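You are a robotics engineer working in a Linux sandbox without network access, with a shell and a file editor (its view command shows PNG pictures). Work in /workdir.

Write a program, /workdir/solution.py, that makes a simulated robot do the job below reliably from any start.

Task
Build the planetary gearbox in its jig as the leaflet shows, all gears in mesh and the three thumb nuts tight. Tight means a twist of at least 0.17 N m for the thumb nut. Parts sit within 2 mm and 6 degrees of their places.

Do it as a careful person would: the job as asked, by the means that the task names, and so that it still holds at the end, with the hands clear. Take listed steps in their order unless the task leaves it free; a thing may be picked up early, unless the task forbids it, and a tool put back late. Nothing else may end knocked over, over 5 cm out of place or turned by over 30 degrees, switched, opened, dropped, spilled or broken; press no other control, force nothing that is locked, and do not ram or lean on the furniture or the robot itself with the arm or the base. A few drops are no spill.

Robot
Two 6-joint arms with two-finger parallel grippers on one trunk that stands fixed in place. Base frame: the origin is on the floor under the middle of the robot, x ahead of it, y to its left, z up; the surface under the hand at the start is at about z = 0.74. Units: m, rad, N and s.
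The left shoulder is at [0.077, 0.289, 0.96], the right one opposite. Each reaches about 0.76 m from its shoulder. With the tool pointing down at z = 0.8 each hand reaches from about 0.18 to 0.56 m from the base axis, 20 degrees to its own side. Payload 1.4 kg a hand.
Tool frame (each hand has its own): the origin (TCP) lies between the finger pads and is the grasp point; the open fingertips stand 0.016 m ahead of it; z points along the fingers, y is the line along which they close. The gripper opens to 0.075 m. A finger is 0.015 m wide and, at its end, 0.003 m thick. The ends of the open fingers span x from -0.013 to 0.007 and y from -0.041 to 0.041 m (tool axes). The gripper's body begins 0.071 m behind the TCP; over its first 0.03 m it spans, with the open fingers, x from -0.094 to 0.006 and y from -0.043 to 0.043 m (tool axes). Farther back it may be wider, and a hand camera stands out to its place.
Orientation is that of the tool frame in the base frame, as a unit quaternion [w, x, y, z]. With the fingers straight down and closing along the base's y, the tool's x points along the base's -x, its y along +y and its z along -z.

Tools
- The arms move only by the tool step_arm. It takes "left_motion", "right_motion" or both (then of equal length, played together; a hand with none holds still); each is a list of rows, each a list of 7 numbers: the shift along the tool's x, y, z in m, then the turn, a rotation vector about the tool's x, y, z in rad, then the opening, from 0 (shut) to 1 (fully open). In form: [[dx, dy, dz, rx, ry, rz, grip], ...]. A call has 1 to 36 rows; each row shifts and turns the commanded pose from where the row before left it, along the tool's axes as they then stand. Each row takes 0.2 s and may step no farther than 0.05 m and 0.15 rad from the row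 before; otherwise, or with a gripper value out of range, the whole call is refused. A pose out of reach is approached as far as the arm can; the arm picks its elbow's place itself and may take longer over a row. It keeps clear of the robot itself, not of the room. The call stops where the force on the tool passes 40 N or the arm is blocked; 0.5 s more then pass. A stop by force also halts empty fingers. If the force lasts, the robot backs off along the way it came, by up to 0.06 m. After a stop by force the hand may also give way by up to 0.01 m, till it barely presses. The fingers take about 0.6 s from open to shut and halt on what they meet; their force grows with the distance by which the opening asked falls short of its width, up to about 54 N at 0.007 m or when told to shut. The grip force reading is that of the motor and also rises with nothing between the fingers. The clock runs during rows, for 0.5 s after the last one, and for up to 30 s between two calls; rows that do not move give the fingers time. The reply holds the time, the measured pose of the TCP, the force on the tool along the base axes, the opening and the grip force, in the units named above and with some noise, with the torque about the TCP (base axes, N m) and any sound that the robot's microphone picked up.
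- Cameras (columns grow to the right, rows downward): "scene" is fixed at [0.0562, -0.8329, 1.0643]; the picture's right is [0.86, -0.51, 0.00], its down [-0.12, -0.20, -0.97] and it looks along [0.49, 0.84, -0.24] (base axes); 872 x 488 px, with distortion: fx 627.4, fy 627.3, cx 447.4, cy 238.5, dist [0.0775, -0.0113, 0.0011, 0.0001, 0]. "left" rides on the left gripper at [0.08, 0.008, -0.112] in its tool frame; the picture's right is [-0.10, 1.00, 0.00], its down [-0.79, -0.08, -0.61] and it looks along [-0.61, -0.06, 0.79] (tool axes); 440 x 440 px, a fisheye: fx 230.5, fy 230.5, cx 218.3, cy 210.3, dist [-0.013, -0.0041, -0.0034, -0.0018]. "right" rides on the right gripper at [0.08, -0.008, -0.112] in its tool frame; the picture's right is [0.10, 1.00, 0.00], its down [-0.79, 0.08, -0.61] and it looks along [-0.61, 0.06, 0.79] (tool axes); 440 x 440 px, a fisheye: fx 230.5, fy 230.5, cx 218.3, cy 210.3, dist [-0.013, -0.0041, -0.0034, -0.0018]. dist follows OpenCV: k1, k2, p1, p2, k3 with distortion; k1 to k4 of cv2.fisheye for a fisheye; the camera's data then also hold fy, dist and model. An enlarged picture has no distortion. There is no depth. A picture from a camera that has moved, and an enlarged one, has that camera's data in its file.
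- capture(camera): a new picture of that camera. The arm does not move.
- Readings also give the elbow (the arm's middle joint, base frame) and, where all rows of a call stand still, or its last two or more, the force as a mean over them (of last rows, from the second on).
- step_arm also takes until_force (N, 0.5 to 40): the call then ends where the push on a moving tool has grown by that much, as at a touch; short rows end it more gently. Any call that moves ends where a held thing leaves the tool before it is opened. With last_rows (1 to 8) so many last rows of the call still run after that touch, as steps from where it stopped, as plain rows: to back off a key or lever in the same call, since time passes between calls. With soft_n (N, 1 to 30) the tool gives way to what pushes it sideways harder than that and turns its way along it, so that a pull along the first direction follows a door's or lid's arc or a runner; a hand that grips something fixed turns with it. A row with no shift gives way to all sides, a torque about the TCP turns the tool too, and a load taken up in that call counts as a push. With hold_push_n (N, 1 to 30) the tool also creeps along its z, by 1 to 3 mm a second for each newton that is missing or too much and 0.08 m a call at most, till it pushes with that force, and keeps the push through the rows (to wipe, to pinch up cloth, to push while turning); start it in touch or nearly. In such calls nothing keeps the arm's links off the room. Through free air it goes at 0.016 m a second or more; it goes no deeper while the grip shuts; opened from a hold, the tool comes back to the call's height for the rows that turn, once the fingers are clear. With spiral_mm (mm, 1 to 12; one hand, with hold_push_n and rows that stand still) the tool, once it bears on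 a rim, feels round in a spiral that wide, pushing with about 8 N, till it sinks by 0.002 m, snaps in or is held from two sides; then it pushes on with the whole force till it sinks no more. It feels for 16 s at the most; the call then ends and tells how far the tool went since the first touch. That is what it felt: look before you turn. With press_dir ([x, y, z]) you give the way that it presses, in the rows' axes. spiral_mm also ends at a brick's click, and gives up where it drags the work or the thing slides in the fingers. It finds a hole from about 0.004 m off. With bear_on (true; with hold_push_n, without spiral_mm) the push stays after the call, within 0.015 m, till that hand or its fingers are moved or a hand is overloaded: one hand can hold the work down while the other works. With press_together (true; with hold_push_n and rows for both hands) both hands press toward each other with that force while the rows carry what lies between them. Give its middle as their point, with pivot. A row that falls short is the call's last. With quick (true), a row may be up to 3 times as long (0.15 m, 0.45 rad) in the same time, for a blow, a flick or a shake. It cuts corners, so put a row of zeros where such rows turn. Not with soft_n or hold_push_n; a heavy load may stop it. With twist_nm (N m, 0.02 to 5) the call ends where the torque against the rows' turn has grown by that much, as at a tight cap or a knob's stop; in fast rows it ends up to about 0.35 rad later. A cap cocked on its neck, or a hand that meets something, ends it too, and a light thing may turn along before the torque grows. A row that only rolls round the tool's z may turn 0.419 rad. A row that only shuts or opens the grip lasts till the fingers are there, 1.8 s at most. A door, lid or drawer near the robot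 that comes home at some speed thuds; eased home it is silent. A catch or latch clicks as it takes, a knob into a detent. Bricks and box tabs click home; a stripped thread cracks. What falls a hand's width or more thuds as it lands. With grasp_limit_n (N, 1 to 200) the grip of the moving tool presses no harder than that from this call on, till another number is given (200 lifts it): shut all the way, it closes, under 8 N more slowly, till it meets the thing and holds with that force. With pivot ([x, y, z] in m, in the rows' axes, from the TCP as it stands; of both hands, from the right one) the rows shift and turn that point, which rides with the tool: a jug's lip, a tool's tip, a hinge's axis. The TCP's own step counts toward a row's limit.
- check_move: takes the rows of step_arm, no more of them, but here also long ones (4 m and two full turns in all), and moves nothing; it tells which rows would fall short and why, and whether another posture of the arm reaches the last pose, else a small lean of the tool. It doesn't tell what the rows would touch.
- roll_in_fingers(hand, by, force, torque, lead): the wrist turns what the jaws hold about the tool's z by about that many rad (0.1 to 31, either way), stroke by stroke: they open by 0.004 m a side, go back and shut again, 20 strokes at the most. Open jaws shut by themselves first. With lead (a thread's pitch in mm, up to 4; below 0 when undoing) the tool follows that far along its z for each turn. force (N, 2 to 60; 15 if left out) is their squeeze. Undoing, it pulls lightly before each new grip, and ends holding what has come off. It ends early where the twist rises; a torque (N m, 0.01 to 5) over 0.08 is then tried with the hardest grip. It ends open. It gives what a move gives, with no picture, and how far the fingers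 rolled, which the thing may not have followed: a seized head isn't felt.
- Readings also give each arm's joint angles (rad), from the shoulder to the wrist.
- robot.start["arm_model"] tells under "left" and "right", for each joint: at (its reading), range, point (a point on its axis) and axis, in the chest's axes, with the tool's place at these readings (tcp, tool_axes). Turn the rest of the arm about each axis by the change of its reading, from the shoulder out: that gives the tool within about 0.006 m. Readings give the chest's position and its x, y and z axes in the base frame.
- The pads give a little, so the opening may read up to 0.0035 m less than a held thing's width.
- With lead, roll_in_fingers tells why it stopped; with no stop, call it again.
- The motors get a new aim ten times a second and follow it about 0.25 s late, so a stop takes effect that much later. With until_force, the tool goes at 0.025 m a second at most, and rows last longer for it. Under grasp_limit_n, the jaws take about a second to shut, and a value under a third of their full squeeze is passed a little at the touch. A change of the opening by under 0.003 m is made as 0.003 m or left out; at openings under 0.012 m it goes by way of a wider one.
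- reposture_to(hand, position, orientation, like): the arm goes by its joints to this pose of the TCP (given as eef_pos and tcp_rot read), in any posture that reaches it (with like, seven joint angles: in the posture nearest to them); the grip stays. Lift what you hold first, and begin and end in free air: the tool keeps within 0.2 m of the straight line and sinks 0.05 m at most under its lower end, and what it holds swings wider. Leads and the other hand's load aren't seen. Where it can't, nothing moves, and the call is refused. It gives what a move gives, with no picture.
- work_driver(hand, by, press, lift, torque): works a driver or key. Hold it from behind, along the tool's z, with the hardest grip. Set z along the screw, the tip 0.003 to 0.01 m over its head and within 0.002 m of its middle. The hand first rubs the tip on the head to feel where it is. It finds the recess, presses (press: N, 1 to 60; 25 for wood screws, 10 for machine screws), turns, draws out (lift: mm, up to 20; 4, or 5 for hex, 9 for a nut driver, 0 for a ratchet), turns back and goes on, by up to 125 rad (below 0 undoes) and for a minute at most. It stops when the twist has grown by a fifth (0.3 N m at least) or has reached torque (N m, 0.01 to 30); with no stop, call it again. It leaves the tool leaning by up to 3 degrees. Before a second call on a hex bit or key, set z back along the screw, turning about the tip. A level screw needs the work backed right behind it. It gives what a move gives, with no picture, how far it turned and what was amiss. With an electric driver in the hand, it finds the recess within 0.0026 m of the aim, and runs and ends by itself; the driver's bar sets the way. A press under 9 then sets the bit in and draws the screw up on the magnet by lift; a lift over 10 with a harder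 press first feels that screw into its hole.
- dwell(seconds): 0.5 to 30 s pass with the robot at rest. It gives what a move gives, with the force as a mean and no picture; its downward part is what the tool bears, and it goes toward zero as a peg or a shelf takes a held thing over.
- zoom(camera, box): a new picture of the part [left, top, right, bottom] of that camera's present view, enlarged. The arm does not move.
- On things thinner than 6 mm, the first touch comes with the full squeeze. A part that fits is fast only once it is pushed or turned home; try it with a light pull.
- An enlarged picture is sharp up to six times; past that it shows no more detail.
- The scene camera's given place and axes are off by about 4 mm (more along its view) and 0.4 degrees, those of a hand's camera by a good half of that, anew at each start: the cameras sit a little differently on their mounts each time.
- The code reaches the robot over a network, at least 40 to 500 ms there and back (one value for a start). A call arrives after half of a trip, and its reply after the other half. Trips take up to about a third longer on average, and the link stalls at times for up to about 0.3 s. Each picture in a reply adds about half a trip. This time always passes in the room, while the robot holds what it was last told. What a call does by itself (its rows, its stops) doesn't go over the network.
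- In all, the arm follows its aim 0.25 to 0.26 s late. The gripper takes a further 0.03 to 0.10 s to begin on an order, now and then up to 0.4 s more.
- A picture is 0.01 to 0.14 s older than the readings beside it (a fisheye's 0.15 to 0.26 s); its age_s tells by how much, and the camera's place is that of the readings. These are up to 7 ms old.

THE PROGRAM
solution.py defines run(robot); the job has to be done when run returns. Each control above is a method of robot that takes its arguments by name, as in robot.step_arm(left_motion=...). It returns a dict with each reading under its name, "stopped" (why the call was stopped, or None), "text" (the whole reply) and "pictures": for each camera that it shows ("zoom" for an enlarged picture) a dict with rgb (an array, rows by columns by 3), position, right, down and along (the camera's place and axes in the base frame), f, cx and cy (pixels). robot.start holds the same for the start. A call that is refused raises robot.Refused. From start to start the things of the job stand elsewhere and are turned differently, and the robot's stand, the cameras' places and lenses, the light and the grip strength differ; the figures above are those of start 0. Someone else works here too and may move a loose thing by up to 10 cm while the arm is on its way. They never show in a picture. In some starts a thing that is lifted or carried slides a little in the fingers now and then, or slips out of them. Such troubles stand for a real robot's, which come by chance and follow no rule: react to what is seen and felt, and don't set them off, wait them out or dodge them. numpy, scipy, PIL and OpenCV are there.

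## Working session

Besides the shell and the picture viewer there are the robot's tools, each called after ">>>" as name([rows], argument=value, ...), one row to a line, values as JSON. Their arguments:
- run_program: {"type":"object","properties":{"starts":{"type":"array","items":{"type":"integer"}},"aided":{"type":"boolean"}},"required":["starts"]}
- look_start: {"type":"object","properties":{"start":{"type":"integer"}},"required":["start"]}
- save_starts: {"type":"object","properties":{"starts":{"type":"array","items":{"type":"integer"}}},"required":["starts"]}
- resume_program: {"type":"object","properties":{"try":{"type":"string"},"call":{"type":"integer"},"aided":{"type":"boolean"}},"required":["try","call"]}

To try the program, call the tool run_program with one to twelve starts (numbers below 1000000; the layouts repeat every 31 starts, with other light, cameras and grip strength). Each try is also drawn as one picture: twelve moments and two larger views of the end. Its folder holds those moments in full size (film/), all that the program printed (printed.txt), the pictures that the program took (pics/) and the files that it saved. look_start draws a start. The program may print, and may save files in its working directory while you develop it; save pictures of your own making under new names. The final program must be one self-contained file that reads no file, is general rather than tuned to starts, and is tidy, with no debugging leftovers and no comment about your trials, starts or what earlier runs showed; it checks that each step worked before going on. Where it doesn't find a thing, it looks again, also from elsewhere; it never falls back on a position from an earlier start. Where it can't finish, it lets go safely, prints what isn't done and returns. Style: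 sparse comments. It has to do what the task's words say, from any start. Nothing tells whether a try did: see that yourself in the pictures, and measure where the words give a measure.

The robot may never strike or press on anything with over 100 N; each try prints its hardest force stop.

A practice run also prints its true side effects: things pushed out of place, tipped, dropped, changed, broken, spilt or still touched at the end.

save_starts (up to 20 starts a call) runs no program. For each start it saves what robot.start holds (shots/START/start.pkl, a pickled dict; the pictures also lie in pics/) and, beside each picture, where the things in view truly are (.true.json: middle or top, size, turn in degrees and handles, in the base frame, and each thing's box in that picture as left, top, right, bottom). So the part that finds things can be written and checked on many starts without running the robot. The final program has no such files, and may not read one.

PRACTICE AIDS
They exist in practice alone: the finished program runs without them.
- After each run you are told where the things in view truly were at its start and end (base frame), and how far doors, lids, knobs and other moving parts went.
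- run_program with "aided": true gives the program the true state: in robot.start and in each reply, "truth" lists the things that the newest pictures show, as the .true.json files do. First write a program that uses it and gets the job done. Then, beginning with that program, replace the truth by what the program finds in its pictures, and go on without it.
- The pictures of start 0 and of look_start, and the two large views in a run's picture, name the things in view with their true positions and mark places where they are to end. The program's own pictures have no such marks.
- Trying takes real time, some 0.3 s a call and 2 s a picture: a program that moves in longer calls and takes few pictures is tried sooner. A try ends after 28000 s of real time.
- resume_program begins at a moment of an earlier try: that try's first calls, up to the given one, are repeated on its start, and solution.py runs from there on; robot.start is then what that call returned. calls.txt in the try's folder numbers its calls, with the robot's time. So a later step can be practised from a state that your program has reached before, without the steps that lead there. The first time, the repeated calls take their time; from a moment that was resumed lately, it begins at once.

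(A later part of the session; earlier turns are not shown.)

```bash
cd /workdir && cat src/e_arm.py src/f_space.py
```

```text
# ---------------------------------------------------------------- arms

UPPER_ARM, FOREARM, ELBOW_BEND, WRIST = 0.264, 0.2523, 0.2403, 0.0739
HAND = np.array([0.044, 0, 0.1663])
LOWEST = np.array([-2.583, -1.536, 0.38, -1.536, 0.035, -2.059])
HIGHEST = np.array([3.019, 2.059, 2.85, 1.536, 3.107, 2.059])
# Expected size of an arm's errors: joint zeros, the place and turn of its foot, the turn of its camera.
ERRORS = np.r_[np.array([1.5, 1.5, 1.5, 3, 3, 3]) * DEG, leeway(2.5, 0.5, 0.1), np.full(3, 0.3 * DEG)]


class Arm:
    """Poses are true ones in the base frame; 'read' and 'aim' are in the terms of the motors."""

    def __init__(self, robot, name):
        self.robot, self.name, self.side = robot, name, 1 if name == 'right' else -1
        self.shoulder = np.array(robot.start['chest position']) + (0.06, -0.3 * self.side, 0)
        self.errors, self.sightings = np.zeros(len(ERRORS)), []
        self.take(robot.start)
        self.aim, self.opening, self.squeeze = self.read, self.width, None
        self.lens = robot.start['pictures'][name]
        self.given_mount = self.seat = inv(self.read) @ camera_pose(self.lens)
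        self.load, self.in_hand = None, None

    def take(self, reply):
        w, x, y, z = reply[self.name + '_tcp_rot']
        self.read = pose(Rotation.from_quat([x, y, z, w]).as_matrix(), reply[self.name + '_eef_pos'])
        self.joints = np.delete(reply[self.name + '_joint angles'], 2)
        self.width = reply[self.name + '_width']
        self.force, self.torque = (np.array(reply[self.name + key]) for key in ('_wrist_force', '_ft_torque'))
        self.stopped = reply['stopped']

    def forward(self, q):
        q = np.moveaxis(q, -1, 0)
        lower, pitch = q[1] + q[2] - ELBOW_BEND, q[1] + q[2] + q[3]
        out = 0.02 + UPPER_ARM * np.sin(q[1]) + FOREARM * np.sin(lower) + WRIST * np.sin(pitch)
        up = UPPER_ARM * np.cos(q[1]) + FOREARM * np.cos(lower) + WRIST * np.cos(pitch)
        wrist = np.concatenate([polar(out, self.side * q[0]), up[..., None]], -1)
        R = (about(EZ, self.side * q[0]) @ about(EY, pitch) @ about(EX, self.side * (q[4] - np.pi / 2))
             @ about(EZ, self.side * q[5]))
        return pose(R, self.shoulder + wrist + R @ HAND)

    def inverse(self, T):
        wrist = T[..., :3, 3] - T[..., :3, :3] @ HAND - self.shoulder
        heading = np.arctan2(wrist[..., 1], wrist[..., 0])
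        M = about(EZ, -heading) @ T[..., :3, :3]
        pitch = np.arctan2(M[..., 0, 2], M[..., 2, 2]) % (2 * np.pi)
        out, up = norm(wrist[..., :2]) - 0.02 - WRIST * np.sin(pitch), wrist[..., 2] - WRIST * np.cos(pitch)
        fold = np.arccos(np.clip((out ** 2 + up ** 2 - UPPER_ARM ** 2 - FOREARM ** 2) / (2 * UPPER_ARM * FOREARM), -1, 1))
        lean = np.arctan2(out, up) - np.arctan2(FOREARM * np.sin(fold), UPPER_ARM + FOREARM * np.cos(fold))
        return np.stack([self.side * heading, lean, fold + ELBOW_BEND, pitch - lean - fold - ELBOW_BEND,
                         np.pi / 2 - self.side * np.arcsin(np.clip(M[..., 1, 2], -1, 1)),
                         self.side * np.arctan2(M[..., 1, 0], M[..., 1, 1])], -1)

    def foot(self, errors):
        return moved(pose(p=self.shoulder), errors[6:12]) @ pose(p=-self.shoulder)

    def true_pose(self, q, errors=None):
        errors = self.errors if errors is None else errors
        return self.foot(errors) @ self.forward(q + errors[:6])

    def joints_for(self, T):
        return self.inverse(inv(self.foot(self.errors)) @ T) - self.errors[:6]

    def slack(self, T):
        """How far the joints stay from their limits at these poses; below zero is out of reach."""
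        q = self.joints_for(T)
        return np.minimum(q - LOWEST, HIGHEST - q).min(-1)

    @property
    def pose(self):
        return self.true_pose(self.joints) @ inv(self.forward(self.joints)) @ self.read

    @property
    def mount(self):
        return pose(rot(self.errors[12:])) @ self.seat

    # motion

    def play(self, aims, **options):
        for first in range(0, len(aims), 36):
            rows = []
            for aim in aims[first:first + 36]:
                step = inv(self.aim) @ aim
                rows.append([float(v) for v in (*step[:3, 3], *rotvec(step[:3, :3]), np.clip(self.opening / SPAN, 0, 1))])
                self.aim = aim
            self.take(self.robot.step_arm(**{self.name + '_motion': rows}, **options))
            if self.stopped:
                self.aim = self.read
                return

    def resync(self, share):
        self.aim = moved(self.aim, between(self.aim, self.read) * share)

    def follow(self, path, pace=0.03, ease=True, **options):
        """Runs along the joint angles given as a function of 0..1."""
        dense = self.forward(path(np.linspace(0, 1, 41)))
        steps = between(dense[:-1], dense[1:])
        lead = between(dense[0], self.aim)
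        need = max(norm(steps[:, :3]).max() * 40 / pace, norm(steps[:, 3:]).max() * 40 / 0.12)
        need += max(norm(lead[:3]) / pace, norm(lead[3:]) / 0.12)
        count = int(need) + 1
        speed = np.r_[0.5, np.ones(count), 0.5, 0.15, 0] if ease else np.ones(count)
        s = np.cumsum(speed) / speed.sum()
        self.play(list(moved(self.forward(path(s)), np.outer(1 - s, lead))), **options)

    def line(self, T, pace=0.02, **options):
        start = self.true_pose(self.inverse(self.aim))
        step = between(start, T)
        if self.slack(T) < -0.03:
            raise Trouble('a pose is out of reach')
        self.follow(lambda s: self.joints_for(moved(start, np.outer(s, step))), pace, **options)

    def swing(self, T):
        start, end = self.inverse(self.aim), self.joints_for(T)
        self.follow(lambda s: start + np.outer(s, end - start), 0.04)

    def settle(self, T, within=0.5 * MM, tries=6, rise=1 * MM):
        """Corrects for the soft joints until the tool is at T."""
        for _ in range(tries):
            off = between(T, self.pose)
            if norm(off[:2]) < within and abs(off[2]) < rise and norm(off[3:]) < 0.7 * DEG:
                return True
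            self.resync(0.7)
            self.line(T, ease=False)
        return False

    def grip(self, opening, squeeze=None):
        self.opening = opening
        options = {} if squeeze in (None, self.squeeze) else {'grasp_limit_n': squeeze}
        self.squeeze = squeeze or self.squeeze
        self.play([self.aim], **options)

    # pictures

    def look(self, point, radius):
        X = apply(inv(self.pose @ self.mount), np.asarray(point))
        angle = np.arctan2(norm(X[:2]), X[2])
        spot = (self.lens['cx'], self.lens['cy']) + unit(X[:2]) * self.lens['f'] * angle
        size = np.array(self.lens['rgb'].shape[1::-1])
        half = int(np.clip(self.lens['f'] * np.arctan(radius / norm(X)), size[0] / 12, size[0] * 0.36))
        spot = np.clip(np.round(spot), half, size - half)
        picture = self.robot.zoom(camera=self.name, box=[int(v) for v in (*(spot - half), *(spot + half))])['pictures']['zoom']
        read = camera_pose(picture) @ inv(self.given_mount)
        tool = self.true_pose(self.joints) @ inv(self.forward(self.joints)) @ read
        view = View(picture['rgb'], picture['f'], picture['cx'], picture['cy'], tool @ self.mount)
        view.tool, view.joints = tool, self.joints
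        view.slip = inv(self.forward(self.joints)) @ read
        hand = view.cover([(Mesh(finger_solids(self.width)), tool), (PALM, tool)])
        view.hand = cv2.erode(depth_of(hand), np.ones((7, 7)))
        return view

    def find_fingers(self, view):
        """Corrects the camera's place on the hand by the picture of the fingers."""
        fingers, free = Mesh(finger_solids(self.width)), leeway(3, 0.05, 0.05)
        cover = depth_of(view.cover([(PALM, view.tool)]))
        starts = slides(view, fingers, view.tool, edge_maps(view, 2), 30, 2, cover)
        best = max((fit([view], fingers, T, free, (12, 8, 5, 3), [cover]) for _, T in starts), key=lambda f: f.score)
        if best.score > 0.4:
            self.seat = pose(p=-(inv(view.tool) @ best.T)[:3, 3]) @ self.seat
        return best.score > 0.4


def camera_pose(picture):
    axes = np.array([picture['right'], picture['down'], picture['along']]).T
    return pose(Rotation.from_matrix(axes).as_matrix(), picture['position'])


def calibrate(arms, jig):
    """Finds the arms' errors and the jig's place from all sightings of the jig."""
    n = len(ERRORS)

    def jig_at(x):
        return pose(about(EZ, x[-1]), (x[-3], x[-2], PLATE))

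    def misses(x):
        rows = [x[:-3] / np.tile(ERRORS, len(arms))]
        for k, arm in enumerate(arms):
            if arm.sightings:
                errors = x[k * n:k * n + n]
                joints, slips, seen = map(np.array, zip(*arm.sightings))
                found = arm.true_pose(joints, errors) @ slips @ pose(rot(errors[12:])) @ arm.seat @ seen
                miss = between(found, jig_at(x)) / leeway(0.7, 0.2, 0.2)
                rows.append((miss / (1 + (miss ** 2).mean(1, keepdims=True) / 9) ** 0.25).ravel())
        return np.concatenate(rows)

    x = np.concatenate([arm.errors for arm in arms] + [jig[:2, 3], [yaw_of(jig)]])
    for _ in range(8):
        now = misses(x)
        slopes = np.array([(misses(x + d) - now) / 1e-6 for d in np.eye(len(x)) * 1e-6]).T
        step = np.linalg.lstsq(slopes, -now, rcond=None)[0]
        x += step
        if np.abs(step).max() < 2e-4:
            break
    for k, arm in enumerate(arms):
        arm.errors = x[k * n:k * n + n]
    return jig_at(x)


# ---------------------------------------------------------------- free space and grasps

def hand_points():
    """Points on the shut hand, which way each moves as it opens, and which belong to the fingertips."""
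    fingers = Mesh(finger_solids(0.02))
    tips, rest = fingers.surface(2.2 * MM), fingers.surface(7 * MM)
    tips, rest = tips[tips[:, 2] > -6 * MM], rest[rest[:, 2] <= -6 * MM]
    body = np.vstack([PALM.surface(16 * MM), CAMERA_POD.surface(13 * MM)])
    sway = np.r_[np.sign(tips[:, 1]), np.sign(rest[:, 1]), np.zeros(len(body))][:, None] * EY / 2
    zone = np.repeat([0, 1, 2], [len(tips), len(rest), len(body)])
    return (np.vstack([tips, rest, body]) - sway * 0.02).astype(np.float32), sway.astype(np.float32), zone


HAND_POINTS, HAND_SWAY, HAND_ZONE = hand_points()


def disc(radius):
    return cv2.getStructuringElement(cv2.MORPH_ELLIPSE, (2 * radius + 1,) * 2)


class Relief:
    """The height of everything on the table, in cells of 1 mm, grown for the tips, the fingers and the hand."""
    CORNER = np.array([0.0, -0.8], np.float32)

    def __init__(self, ground, clouds):
        self.heights = ground.copy()
        for points in clouds:
            np.maximum.at(self.heights, self.cells(points), points[:, 2].astype(np.float32))
        near = cv2.dilate(self.heights, disc(2))
        middle = cv2.dilate(near, disc(2))
        self.layers = np.stack([near + 0.7 * MM, middle + 2 * MM, cv2.dilate(middle, np.ones((13, 13))) + 6 * MM])

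    @classmethod
    def cells(cls, points):
        index = ((points[..., :2] - cls.CORNER) / MM + 0.5).astype(int)
        return index[..., 0].clip(0, 999), index[..., 1].clip(0, 1599)

    def clearance(self, Ts, points, zones):
        """For each pose: how high the lowest of the points is above what lies under it."""
        found = []
        for chunk in np.array_split(Ts.astype(np.float32), len(Ts) // 150 + 1):
            P = points @ chunk[:, :3, :3].swapaxes(1, 2) + chunk[:, None, :3, 3]
            found.append((P[..., 2] - self.layers[(zones, *self.cells(P))]).min(1))
        return np.concatenate(found)

    def hand_clearance(self, Ts, widths):
        widths, room = np.broadcast_to(widths, len(Ts)), np.zeros(len(Ts))
        for width in np.unique(widths):
            room[widths == width] = self.clearance(Ts[widths == width], HAND_POINTS + HAND_SWAY * np.float32(width), HAND_ZONE)
        return room


def pad_points():
    x, z = np.meshgrid(np.arange(-20, 6.6, 0.5), np.arange(0, 16.1, 0.5))
    on = (x >= np.interp(z, [f[0] for f in FINGER], [f[1] for f in FINGER])) & (np.hypot(x - 1.6, z - 16) < 14)
    return np.c_[x[on], 0 * x[on], z[on]] * MM


class Grasps:
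    """All ways to hold a kind of part, short of its symmetries: the tool's poses in its axes, widths and costs."""

    def __init__(self, kind):
        pad, found = pad_points(), []
        corner = kind.cloud.min(0) - 4 * MM
        filled = np.zeros(((kind.cloud.max(0) - corner) / MM).astype(int) + 6, bool)
        filled[tuple(np.round((kind.cloud - corner) / MM).astype(int).T)] = True
        for grip, pitch in itertools.product(kind.grips, np.arange(-140, 141, 7) * DEG):
            R = pointing(grip.angle - 90 * DEG, pitch)
            touch = pad @ R.T
            if abs(pitch) < 65 * DEG:
                floors = {max(grip.high - depth * MM, grip.low + 2 * MM) for depth in (12, 8, 5.5, 4)}
                if grip.high - grip.low < 7 * MM:
                    floors = {grip.low + 0.5 * MM, grip.low - 2.5 * MM}
                lifts = [floor - touch[:, 2].min() for floor in floors]
            else:
                lifts = [(grip.low + grip.high) / 2 - touch[:, 2].mean()]
            for lift in lifts:
                on = (touch[:, 2] + lift < grip.high) & (touch[:, 2] + lift > grip.low)
                area = on.sum() / 4
                if area > 15:
                    T = pose(R, np.r_[grip.at - touch[on, :2].mean(0), lift])
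                    P = np.vstack([apply(T, HAND_POINTS + HAND_SWAY * (grip.width + gap * MM)) for gap in (3.5, 10)])
                    index = np.round((P - corner) / MM).astype(int)
                    if not filled[tuple(index[((index >= 0) & (index < filled.shape)).all(1)].T)].any():
                        found.append((T, grip.width, grip.cost + 60 / area))
        self.T, self.width, self.cost = map(np.array, zip(*found))
        alone = Relief(np.full((1000, 1600), -1, np.float32), [kind.cloud + 0.5 * EX])
        self.lifts_off = alone.hand_clearance(shift(0.5) @ self.T, self.width + 8 * MM) > 0


def grasps_of(kind):
    kind.grasps = kind.grasps or Grasps(kind)
    return kind.grasps


def posture_cost(arm, Ts):
    """What speaks against working at these poses; inf where the arm cannot."""
    slack = np.minimum(arm.slack(Ts), arm.slack(raised(Ts, 0.06)))
    lean = np.arccos(np.clip(-Ts[..., 2, 2], -1, 1))
    return np.where(slack > 0.08, 0.25 / np.maximum(slack, 0.08) + (lean / (40 * DEG)) ** 2, np.inf)
```

```bash
cd /workdir && cat src/d_view.py src/dd_find.py
```

```text
# ---------------------------------------------------------------- pictures and model fitting

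NEAR = 0.02


class View:
    """A picture without distortion, and the camera's pose T."""

    def __init__(self, rgb, f, cx, cy, T):
        self.rgb, self.f, self.centre, self.T = rgb, f, np.array([cx, cy], float), T
        self.h, self.w = rgb.shape[:2]
        self.soft = cv2.GaussianBlur(np.sqrt(rgb.astype(np.float32) + 12) * 16, (0, 0), 0.8)
        self.colours = {}

    def pixels(self, X):
        return X[..., :2] / np.maximum(X[..., 2:], 1e-4) * self.f + self.centre

    def project(self, P):
        return self.pixels(apply(inv(self.T), P))

    def ray(self, uv):
        uv = np.asarray(uv, float)
        return unit(np.concatenate([(uv - self.centre) / self.f, np.ones_like(uv[..., :1])], -1) @ self.T[:3, :3].T)

    def on_level(self, uv, z):
        d = self.ray(uv)
        return self.T[:3, 3] + d * (z - self.T[2, 3]) / d[..., 2:]

    def inside(self, uv, margin=0):
        return ((uv >= margin) & (uv <= np.array([self.w, self.h]) - 1 - margin)).all(-1)

    def turned(self, R, middle, cell, half):
        """This picture as a camera with the axes R would see it, about a point and at a given size of a pixel there."""
        X = (middle - self.T[:3, 3]) @ R
        f, centre = X[2] / cell, half - X[:2] / cell
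        rays = np.dstack(np.meshgrid(np.arange(2 * half + 1) - centre[0], np.arange(2 * half + 1) - centre[1], f))
        source = self.pixels(rays @ R.T @ self.T[:3, :3]).astype(np.float32)
        rgb = cv2.GaussianBlur(self.rgb, (0, 0), max(0.4 * self.f / f, 0.3))
        view = View(cv2.remap(rgb, source, None, cv2.INTER_LINEAR, borderMode=cv2.BORDER_REPLICATE), f, *centre, pose(R, self.T[:3, 3]))
        view.hand = cv2.remap(self.hand, source, None, cv2.INTER_NEAREST)
        return view

    def draw(self, mesh, T):
        """Nearness and face number of a mesh at each pixel, packed into one integer."""
        M = inv(self.T) @ T
        X, normals = apply(M, mesh.points), mesh.normals @ M[:3, :3].T
        offset = np.einsum('ij,ij->i', normals, apply(M, mesh.middles))
        faces = np.flatnonzero((offset < -1e-7) & (X[mesh.quads, 2] > NEAR).all(1))
        uv = self.pixels(X)[mesh.quads[faces]]
        top = np.ceil(uv[..., 1].min(1).clip(0, self.h)).astype(int)
        bottom = np.ceil(uv[..., 1].max(1).clip(0, self.h)).astype(int)
        k, row = ragged(bottom - top)
        y = top[k] + row
        a, b = uv[k], np.roll(uv, -1, 1)[k]
        rise = b[..., 1] - a[..., 1]
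        t = (y[:, None] - a[..., 1]) / np.where(rise == 0, 1e-12, rise)
        x = a[..., 0] + t * (b[..., 0] - a[..., 0])
        crossed = (t >= 0) & (t <= 1)
        left = np.ceil(np.where(crossed, x, 1e9).min(1).clip(0, self.w)).astype(int)
        right = np.ceil(np.where(crossed, x, -1e9).max(1).clip(0, self.w)).astype(int)
        face = faces[k]
        plane = normals[face] / offset[face, None]
        slope = plane[:, 0] / self.f
        first = slope * (left - self.centre[0]) + plane[:, 1] * (y - self.centre[1]) / self.f + plane[:, 2]
        span, step = ragged(np.maximum(right - left, 0))
        nearness = np.minimum(first[span] + slope[span] * step, 1 / X[:, 2].clip(NEAR).min()).clip(0.1)
        packed = np.zeros(self.h * self.w, np.int64)
        np.maximum.at(packed, (y * self.w + left)[span] + step, ((nearness * 1e6).astype(np.int64) << 16) + face[span] + 1)
        return packed.reshape(self.h, self.w)

    def cover(self, bodies):
        packed = np.zeros((self.h, self.w), np.int64)
        for mesh, T in bodies:
            uv = self.pixels(apply(inv(self.T) @ T, mesh.points))
            if (uv.max(0) > 0).all() and (uv.min(0) < (self.w, self.h)).all():
                np.maximum(packed, self.draw(mesh, T), out=packed)
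        return packed


def depth_of(packed):
    return 1e6 / np.maximum(packed >> 16, 1).astype(np.float32)


def face_of(packed):
    return (packed & 0xFFFF) - 1


def edge_samples(view, mesh, T, cover, spacing):
    """Points on the visible edges of a mesh (own axes), their normals in the picture, and which are outline."""
    M = inv(view.T) @ T
    eye = inv(M)[:3, 3]
    front = np.einsum('ij,ij->i', mesh.normals, eye - mesh.middles) > 0
    f = front[mesh.sides]
    use = (f[:, 0] != f[:, 1]) | (mesh.sharp & f[:, 0])
    ends = mesh.points[mesh.edges[use]]
    X = apply(M, ends)
    ahead = (X[..., 2] > NEAR).all(1)
    ends, uv = ends[ahead], view.pixels(X[ahead])
    run = uv[:, 1] - uv[:, 0]
    length = np.linalg.norm(run, axis=1)
    counts = np.diff(np.floor(np.r_[0, np.cumsum(length.clip(0, 900))] / spacing)).astype(int)
    k, place = ragged(counts)
    P = ends[k, 0] + ((place + 0.5) / counts[k])[:, None] * (ends[k, 1] - ends[k, 0])
    normal = unit(run[k][:, ::-1] * (1, -1))
    weight = np.clip(length[k] / 4, 0.5, 1)
    X = apply(M, P)
    uv = view.pixels(X)
    ok = view.inside(uv, 4)
    P, normal, weight, z, uv = P[ok], normal[ok], weight[ok], X[ok, 2], uv[ok]
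    own = view.draw(mesh, T)
    side = np.round(uv[:, None] + normal[:, None] * np.array([-1.2, 1.2])[:, None]).astype(int)
    beside = own[side[..., 1], side[..., 0]]
    depth, face = depth_of(beside), face_of(beside)
    slack = 0.3 * MM + 2.5 * z / view.f
    ok = depth.max(1) > z - slack
    ok &= (np.abs(depth - z[:, None]) < 3 * slack[:, None]).any(1) | (depth.min(1) > z)
    ok &= depth.min(1) > z - 4 * slack
    bend = np.einsum('ij,ij->i', mesh.normals[face[:, 0]], mesh.normals[face[:, 1]])
    outline = (face < 0).any(1)
    ok &= (face >= 0).any(1)
    ok &= outline | (bend < 0.9) | (np.ptp(depth, axis=1) > 2 * slack) | (mesh.skins[face[:, 0]] != mesh.skins[face[:, 1]])
    if cover is not None:
        at = np.round(uv).astype(int)
        ok &= cover[at[:, 1], at[:, 0]] > z - slack
    normal[face[:, 0] < 0] *= -1
    return P[ok], normal[ok], weight[ok], outline[ok]


def edge_strength(view, uv, normal, reach):
    """How strong an edge crosses each normal, at steps of one pixel from -reach to reach."""
    steps = np.arange(-reach - 1, reach + 2, dtype=np.float32)
    line = (uv[:, None] + normal[:, None] * steps[:, None]).astype(np.float32)
    aside = (normal[:, None, ::-1] * (1, -1)).astype(np.float32)
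    a, b, c = (cv2.remap(view.soft, line + aside * s, None, cv2.INTER_LINEAR, borderMode=cv2.BORDER_REPLICATE) for s in (-1, 0, 1))
    mean = (a + b + c) / 3
    across = np.linalg.norm(mean[:, 2:] - mean[:, :-2], axis=2)
    return np.maximum(across - 0.7 * np.linalg.norm(c - a, axis=2)[:, 1:-1], 0)


def edge_hits(strength, count=3):
    """The offsets and weights of the best few peaks along each normal."""
    reach = strength.shape[1] // 2
    a, b, c = strength[:, :-2], strength[:, 1:-1], strength[:, 2:]
    steps = np.arange(-reach + 1, reach)
    merit = np.where((b >= a) & (b > c), b * b / (b * b + 14.0 ** 2), 0)
    best = np.argsort(-merit * (1 - 0.4 * (steps / reach) ** 2), axis=1)[:, :count]
    offset = steps + 0.5 * (a - c) / np.minimum(a - 2 * b + c, -1e-6)
    return np.take_along_axis(offset, best, 1), np.take_along_axis(merit, best, 1)


class Fit:
    def __init__(self, T, score, count, info):
        self.T, self.score, self.count, self.info = T, score, count, info


def fit(views, mesh, T, sigma, reaches=(10, 6, 3), covers=None, spacing=4.0, prior=None):
    """Refines the pose of a mesh by its edges. sigma is how far it may go, per axis (m, rad)."""
    prior = T if prior is None else prior
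    stiff = np.diag(1 / np.square(sigma))
    covers = covers or [None] * len(views)
    score, count, info = 0.0, 0, stiff
    for reach in reaches:
        found = []
        for view, cover in zip(views, covers):
            P, normal, weight, _ = edge_samples(view, mesh, T, cover, spacing * (1.5 if reach > 4 else 1))
            if len(P) > 5:
                uv = view.project(apply(T, P))
                offsets, merit = edge_hits(edge_strength(view, uv, normal, reach + 1))
                found.append((view, P, normal, weight, np.einsum('ij,ij->i', uv, normal)[:, None] + offsets, merit))
        if not found:
            return Fit(T, 0.0, 0, stiff * 0)
        for width in np.geomspace(reach * 0.6, max(reach * 0.2, 0.6), 5):
            info, pull, total, count = np.zeros((6, 6)), np.zeros(6), 0.0, 0.0
            for view, P, normal, weight, targets, merit in found:
                arm = P @ T[:3, :3].T
                X = apply(inv(view.T), arm + T[:3, 3])
                misses = targets - np.einsum('ij,ij->i', view.pixels(X), normal)[:, None]
                likely = merit * np.exp(-0.5 * (misses / width) ** 2)
                share = likely / (likely.sum(1, keepdims=True) + 0.15) * weight[:, None]
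                grad = np.c_[normal, -np.einsum('ij,ij->i', normal, X[:, :2]) / X[:, 2]] * (view.f / X[:, 2:])
                grad = grad @ view.T[:3, :3].T
                J = np.c_[grad, np.cross(arm, grad)]
                info += (J.T * share.sum(1)) @ J
                pull += J.T @ (share * misses).sum(1)
                total += ((merit * np.exp(-0.5 * (misses / 0.9) ** 2)).max(1) * weight).sum()
                count += weight.sum()
            scale = 1 / (2 + 2 * width) ** 2
            info *= scale
            T = moved(T, np.linalg.solve(info + stiff, pull * scale + stiff @ between(T, prior)))
            score = total / count
    return Fit(T, score, count, info)


def edge_maps(view, blur):
    """Edge strength by direction, in eight bins, spread by blur pixels."""
    gx, gy = (cv2.Sobel(view.soft, cv2.CV_32F, *d, ksize=3) / 4 for d in ((1, 0), (0, 1)))
    xx, xy, yy = (gx * gx).sum(2), (gx * gy).sum(2), (gy * gy).sum(2)
    maps = []
    for angle in np.arange(8) * np.pi / 8:
        c, s = float(np.cos(angle)), float(np.sin(angle))
        power = np.maximum(c * c * xx + 2 * c * s * xy + s * s * yy - 3 * (s * s * xx - 2 * c * s * xy + c * c * yy), 0)
        maps.append(cv2.GaussianBlur(power / (power + 20.0 ** 2), (0, 0), blur))
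    return np.array(maps)


def slides(view, mesh, T, maps, reach, step, cover=None, count=3):
    """The best shifts of a mesh across the picture, as (merit, pose)."""
    P, normal, weight, _ = edge_samples(view, mesh, T, cover, 6.0)
    if len(P) < 10:
        return []
    uv = np.round(view.project(apply(T, P))).astype(int)
    bins = np.round(np.arctan2(normal[:, 1], normal[:, 0]) / np.pi * 8).astype(int) % 8
    steps = np.arange(-(reach // step), reach // step + 1) * step
    padded = np.pad(maps, ((0, 0), (reach, reach), (reach, reach)))
    merit = np.zeros((len(steps), len(steps)), np.float32)
    for (u, v), b in zip(uv + reach + steps[0], bins):
        merit += padded[b, v:v + len(steps) * step:step, u:u + len(steps) * step:step]
    peaks = np.argwhere(merit >= cv2.dilate(merit, np.ones((5, 5))))
    peaks = peaks[np.argsort(-merit[tuple(peaks.T)])[:count]]
    depth = apply(inv(view.T) @ T, P)[:, 2].mean()
    return [(merit[i, j] / len(P), shift(*view.T[:3, :2] @ steps[[j, i]] * depth / view.f) @ T) for i, j in peaks]



# ---------------------------------------------------------------- finding a part of a known kind in any pose

PATCH = 18      # a part's radius in a search patch, in cells


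def ramp(x, none, full):
    return np.clip((x - none) / (full - none), 0, 1)


def colour_map(view, colour, distance):
    """How much each pixel looks like a colour, from 0 to 1."""
    if colour not in view.colours:
        rgb = cv2.GaussianBlur(view.rgb.astype(np.float32), (0, 0), 1)
        red, green, blue = np.moveaxis(np.log(rgb + 15) - 0.43 * np.log(270 - rgb), -1, 0)
        a, b = red - green, green - blue
        wide = np.ones((int(0.018 * view.f / distance) * 2 + 1,) * 2)
        view.colours[colour] = {
            'red': lambda: ramp(a, 0.6, 0.9) * ramp(b - 0.12 * a, 0.25, 0.05),
            'orange': lambda: ramp(a, 0.58, 0.85) * ramp(b - 0.12 * a, 0.05, 0.25) * ramp(b - 2 * a, 0.3, 0),
            'yellow': lambda: ramp(b - 0.6 * a, 0.55, 0.85) * ramp(a, -0.2, 0) * ramp(a, 0.9, 0.7),
            'green': lambda: ramp(a, -0.15, -0.4) * ramp(b, 0.35, 0.55),
            'teal': lambda: ramp(a, -0.2, -0.5) * ramp(b, 0.55, 0.35) * ramp(b, -0.3, -0.1),
            'blue': lambda: ramp(b, -0.08, -0.3) * ramp(a + 0.2 * b, 0.2, 0.05) * ramp(a - b, -0.2, 0),
            'purple': lambda: ramp(b, -0.08, -0.3) * ramp(a + 0.2 * b, 0.05, 0.2),
            'white': lambda: ramp(cv2.morphologyEx(blue, cv2.MORPH_TOPHAT, wide), 0.3, 0.6) * ramp(np.hypot(a, b), 0.55, 0.35),
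            'black': lambda: (ramp(cv2.morphologyEx(red, cv2.MORPH_BLACKHAT, wide), 0.3, 0.8) * ramp(red, 3.1, 2.5)
                              * ramp(np.hypot(a - 0.15, b - 0.25), 0.6, 0.4)),
        }[colour]().astype(np.float32)
    return view.colours[colour]


def silhouette(view, mesh, T, rim):
    """The pixels that show a part's own colour, and those just around it."""
    face = face_of(view.draw(mesh, T))
    grown = cv2.dilate((face >= 0).astype(np.uint8), np.ones((2 * rim + 1,) * 2))
    return (face >= 0) & (mesh.skins == 'body')[face], (face < 0) & (grown > 0)


def aspects(kind):
    """A part as seen from all sides: its rotation in the camera's axes, its edges, its inside and its surround."""
    if kind.aspects is None:
        kind.aspects, sector = [], 2 * np.pi / kind.order
        stage = View(np.zeros((180, 180, 3), np.uint8), 70 * 0.25 / kind.mesh.radius, 90, 90, shift(z=-0.25))

        def some(rows, count):
            return rows[np.linspace(0, len(rows) - 1, min(len(rows), count)).astype(int)]

        for slant in np.arange(0, 91 if kind.flips else 181, 10) * DEG:
            count = int(np.ceil(sector * np.sin(slant) / np.clip(sector / 3, 10 * DEG, 14 * DEG) - 1e-6)) or 1
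            for azimuth in np.arange(count) * sector / count:
                R = about(EX, np.pi - slant) @ about(EZ, azimuth)
                T = pose(R, -R @ kind.mesh.middle)
                P, normal, _, outline = edge_samples(stage, kind.mesh, T, None, 4.0)
                use = np.r_[some(np.flatnonzero(outline), 90), some(np.flatnonzero(~outline), 70 if kind.mesh.radius < 0.03 else 25)]
                spots = [stage.project(apply(T, P[use]))]
                spots += [some(np.argwhere(mask[::2, ::2].T) * 2, 60) for mask in silhouette(stage, kind.mesh, T, 8)]
                kind.aspects.append((R, np.arctan2(*normal[use].T[::-1]), *((s - 90) * PATCH / 70 for s in spots)))
    return kind.aspects


def alike(kind, A, B, apart, angle):
    if norm(apply(A, kind.mesh.middle) - apply(B, kind.mesh.middle)) > apart:
        return False
    return (np.einsum('ij,kij->k', A[:3, :3], (B @ kind.symmetries)[:, :3, :3]) > 1 + 2 * np.cos(angle)).any()


def guesses(view, kind, middle, reach, counts=(3, 7)):
    """Likely poses of a part that lies about at middle: some upright ones and some of any tilt."""
    cell = kind.mesh.radius / PATCH
    n = int(reach / cell) + 1
    half = int(PATCH * 1.35) + n
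    patch = view.turned(aligning(EZ, unit(middle - view.T[:3, 3])), middle, cell / 3, 3 * half)
    camera, colour = patch.T, colour_map(patch, kind.colour, norm(middle - view.T[:3, 3]))
    edges = edge_maps(patch, 1.8)
    layers = np.concatenate([edges - 0.7 * edges.mean(0), [cv2.GaussianBlur(colour, (0, 0), 1.5)]])[:, ::3, ::3].copy()
    windows = np.lib.stride_tricks.sliding_window_view(layers, (2 * n + 1,) * 2, (1, 2))
    rolls = np.arange(0, 360, 7.5) * DEG
    turns = about(EZ, rolls)

    def gather(layer, spots):
        at = np.round(spots @ turns[:, :2, :2].swapaxes(1, 2)).astype(int) + half - n
        return windows[layer, at[..., 1], at[..., 0]].sum(1).reshape(len(at), -1) / max(len(spots), 1)

    found = []
    for R, angles, rim, inside, around in aspects(kind):
        merit = gather(np.round((angles + rolls[:, None]) / np.pi * 8).astype(int) % 8, rim)
        merit += (0.5 if kind.mesh.radius > 0.03 else 0.15) * (gather(8, inside) - gather(8, around))
        best = merit.argmax(1)
        found += zip(merit.max(1), camera[:3, :3] @ turns @ R, best % (2 * n + 1) - n, best // (2 * n + 1) - n)
    found.sort(key=lambda f: -f[0])
    upright = [f for f in found if (abs(f[1][2, 2]) if kind.flips else f[1][2, 2]) > np.cos(11 * DEG)]
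    chosen = []
    for group, total in zip((upright, found), np.cumsum(counts)):
        for _, R, du, dv in group[:300]:
            T = pose(R, middle + camera[:3, :2] @ (du, dv) * cell - R @ kind.mesh.middle)
            if len(chosen) < total and not any(alike(kind, T, other, 3 * cell, 14 * DEG) for other in chosen):
                chosen.append(T)
    return chosen


def match(view, kind, starts, cover):
    """Fits a part from each start and rates the outcome by edges and colour; the best comes first."""
    def rated(T):
        found = fit([view], kind.mesh, T, leeway(5, 12, 12), (16, 11, 7, 5, 3), [cover])
        found.T = kind.upward(found.T)
        distance = norm(apply(found.T, kind.mesh.middle) - view.T[:3, 3])
        colour, free = colour_map(view, kind.colour, distance), cover > distance
        inside, around = (colour[mask & free] for mask in silhouette(view, kind.mesh, found.T, int(0.002 * view.f / distance) + 1))
        found.colour = inside.sum() / (len(inside) + 30) - around.sum() / (len(around) + 30)
        found.merit = (found.score + 0.25 * found.colour + 0.06 * (tilt_of(found.T) < 5 * DEG)) * min(1, found.count / 60)
        return found

    fits = sorted(map(rated, starts), key=lambda f: -f.merit)
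    fits += [rated(f.T) for f in fits[:3]]
    if kind in (MIDDLE_SUN, INPUT_SUN):
        fits.append(rated(max(fits, key=lambda f: f.merit).T @ spin(30 * DEG)))
    return sorted(fits, key=lambda f: -f.merit)
```

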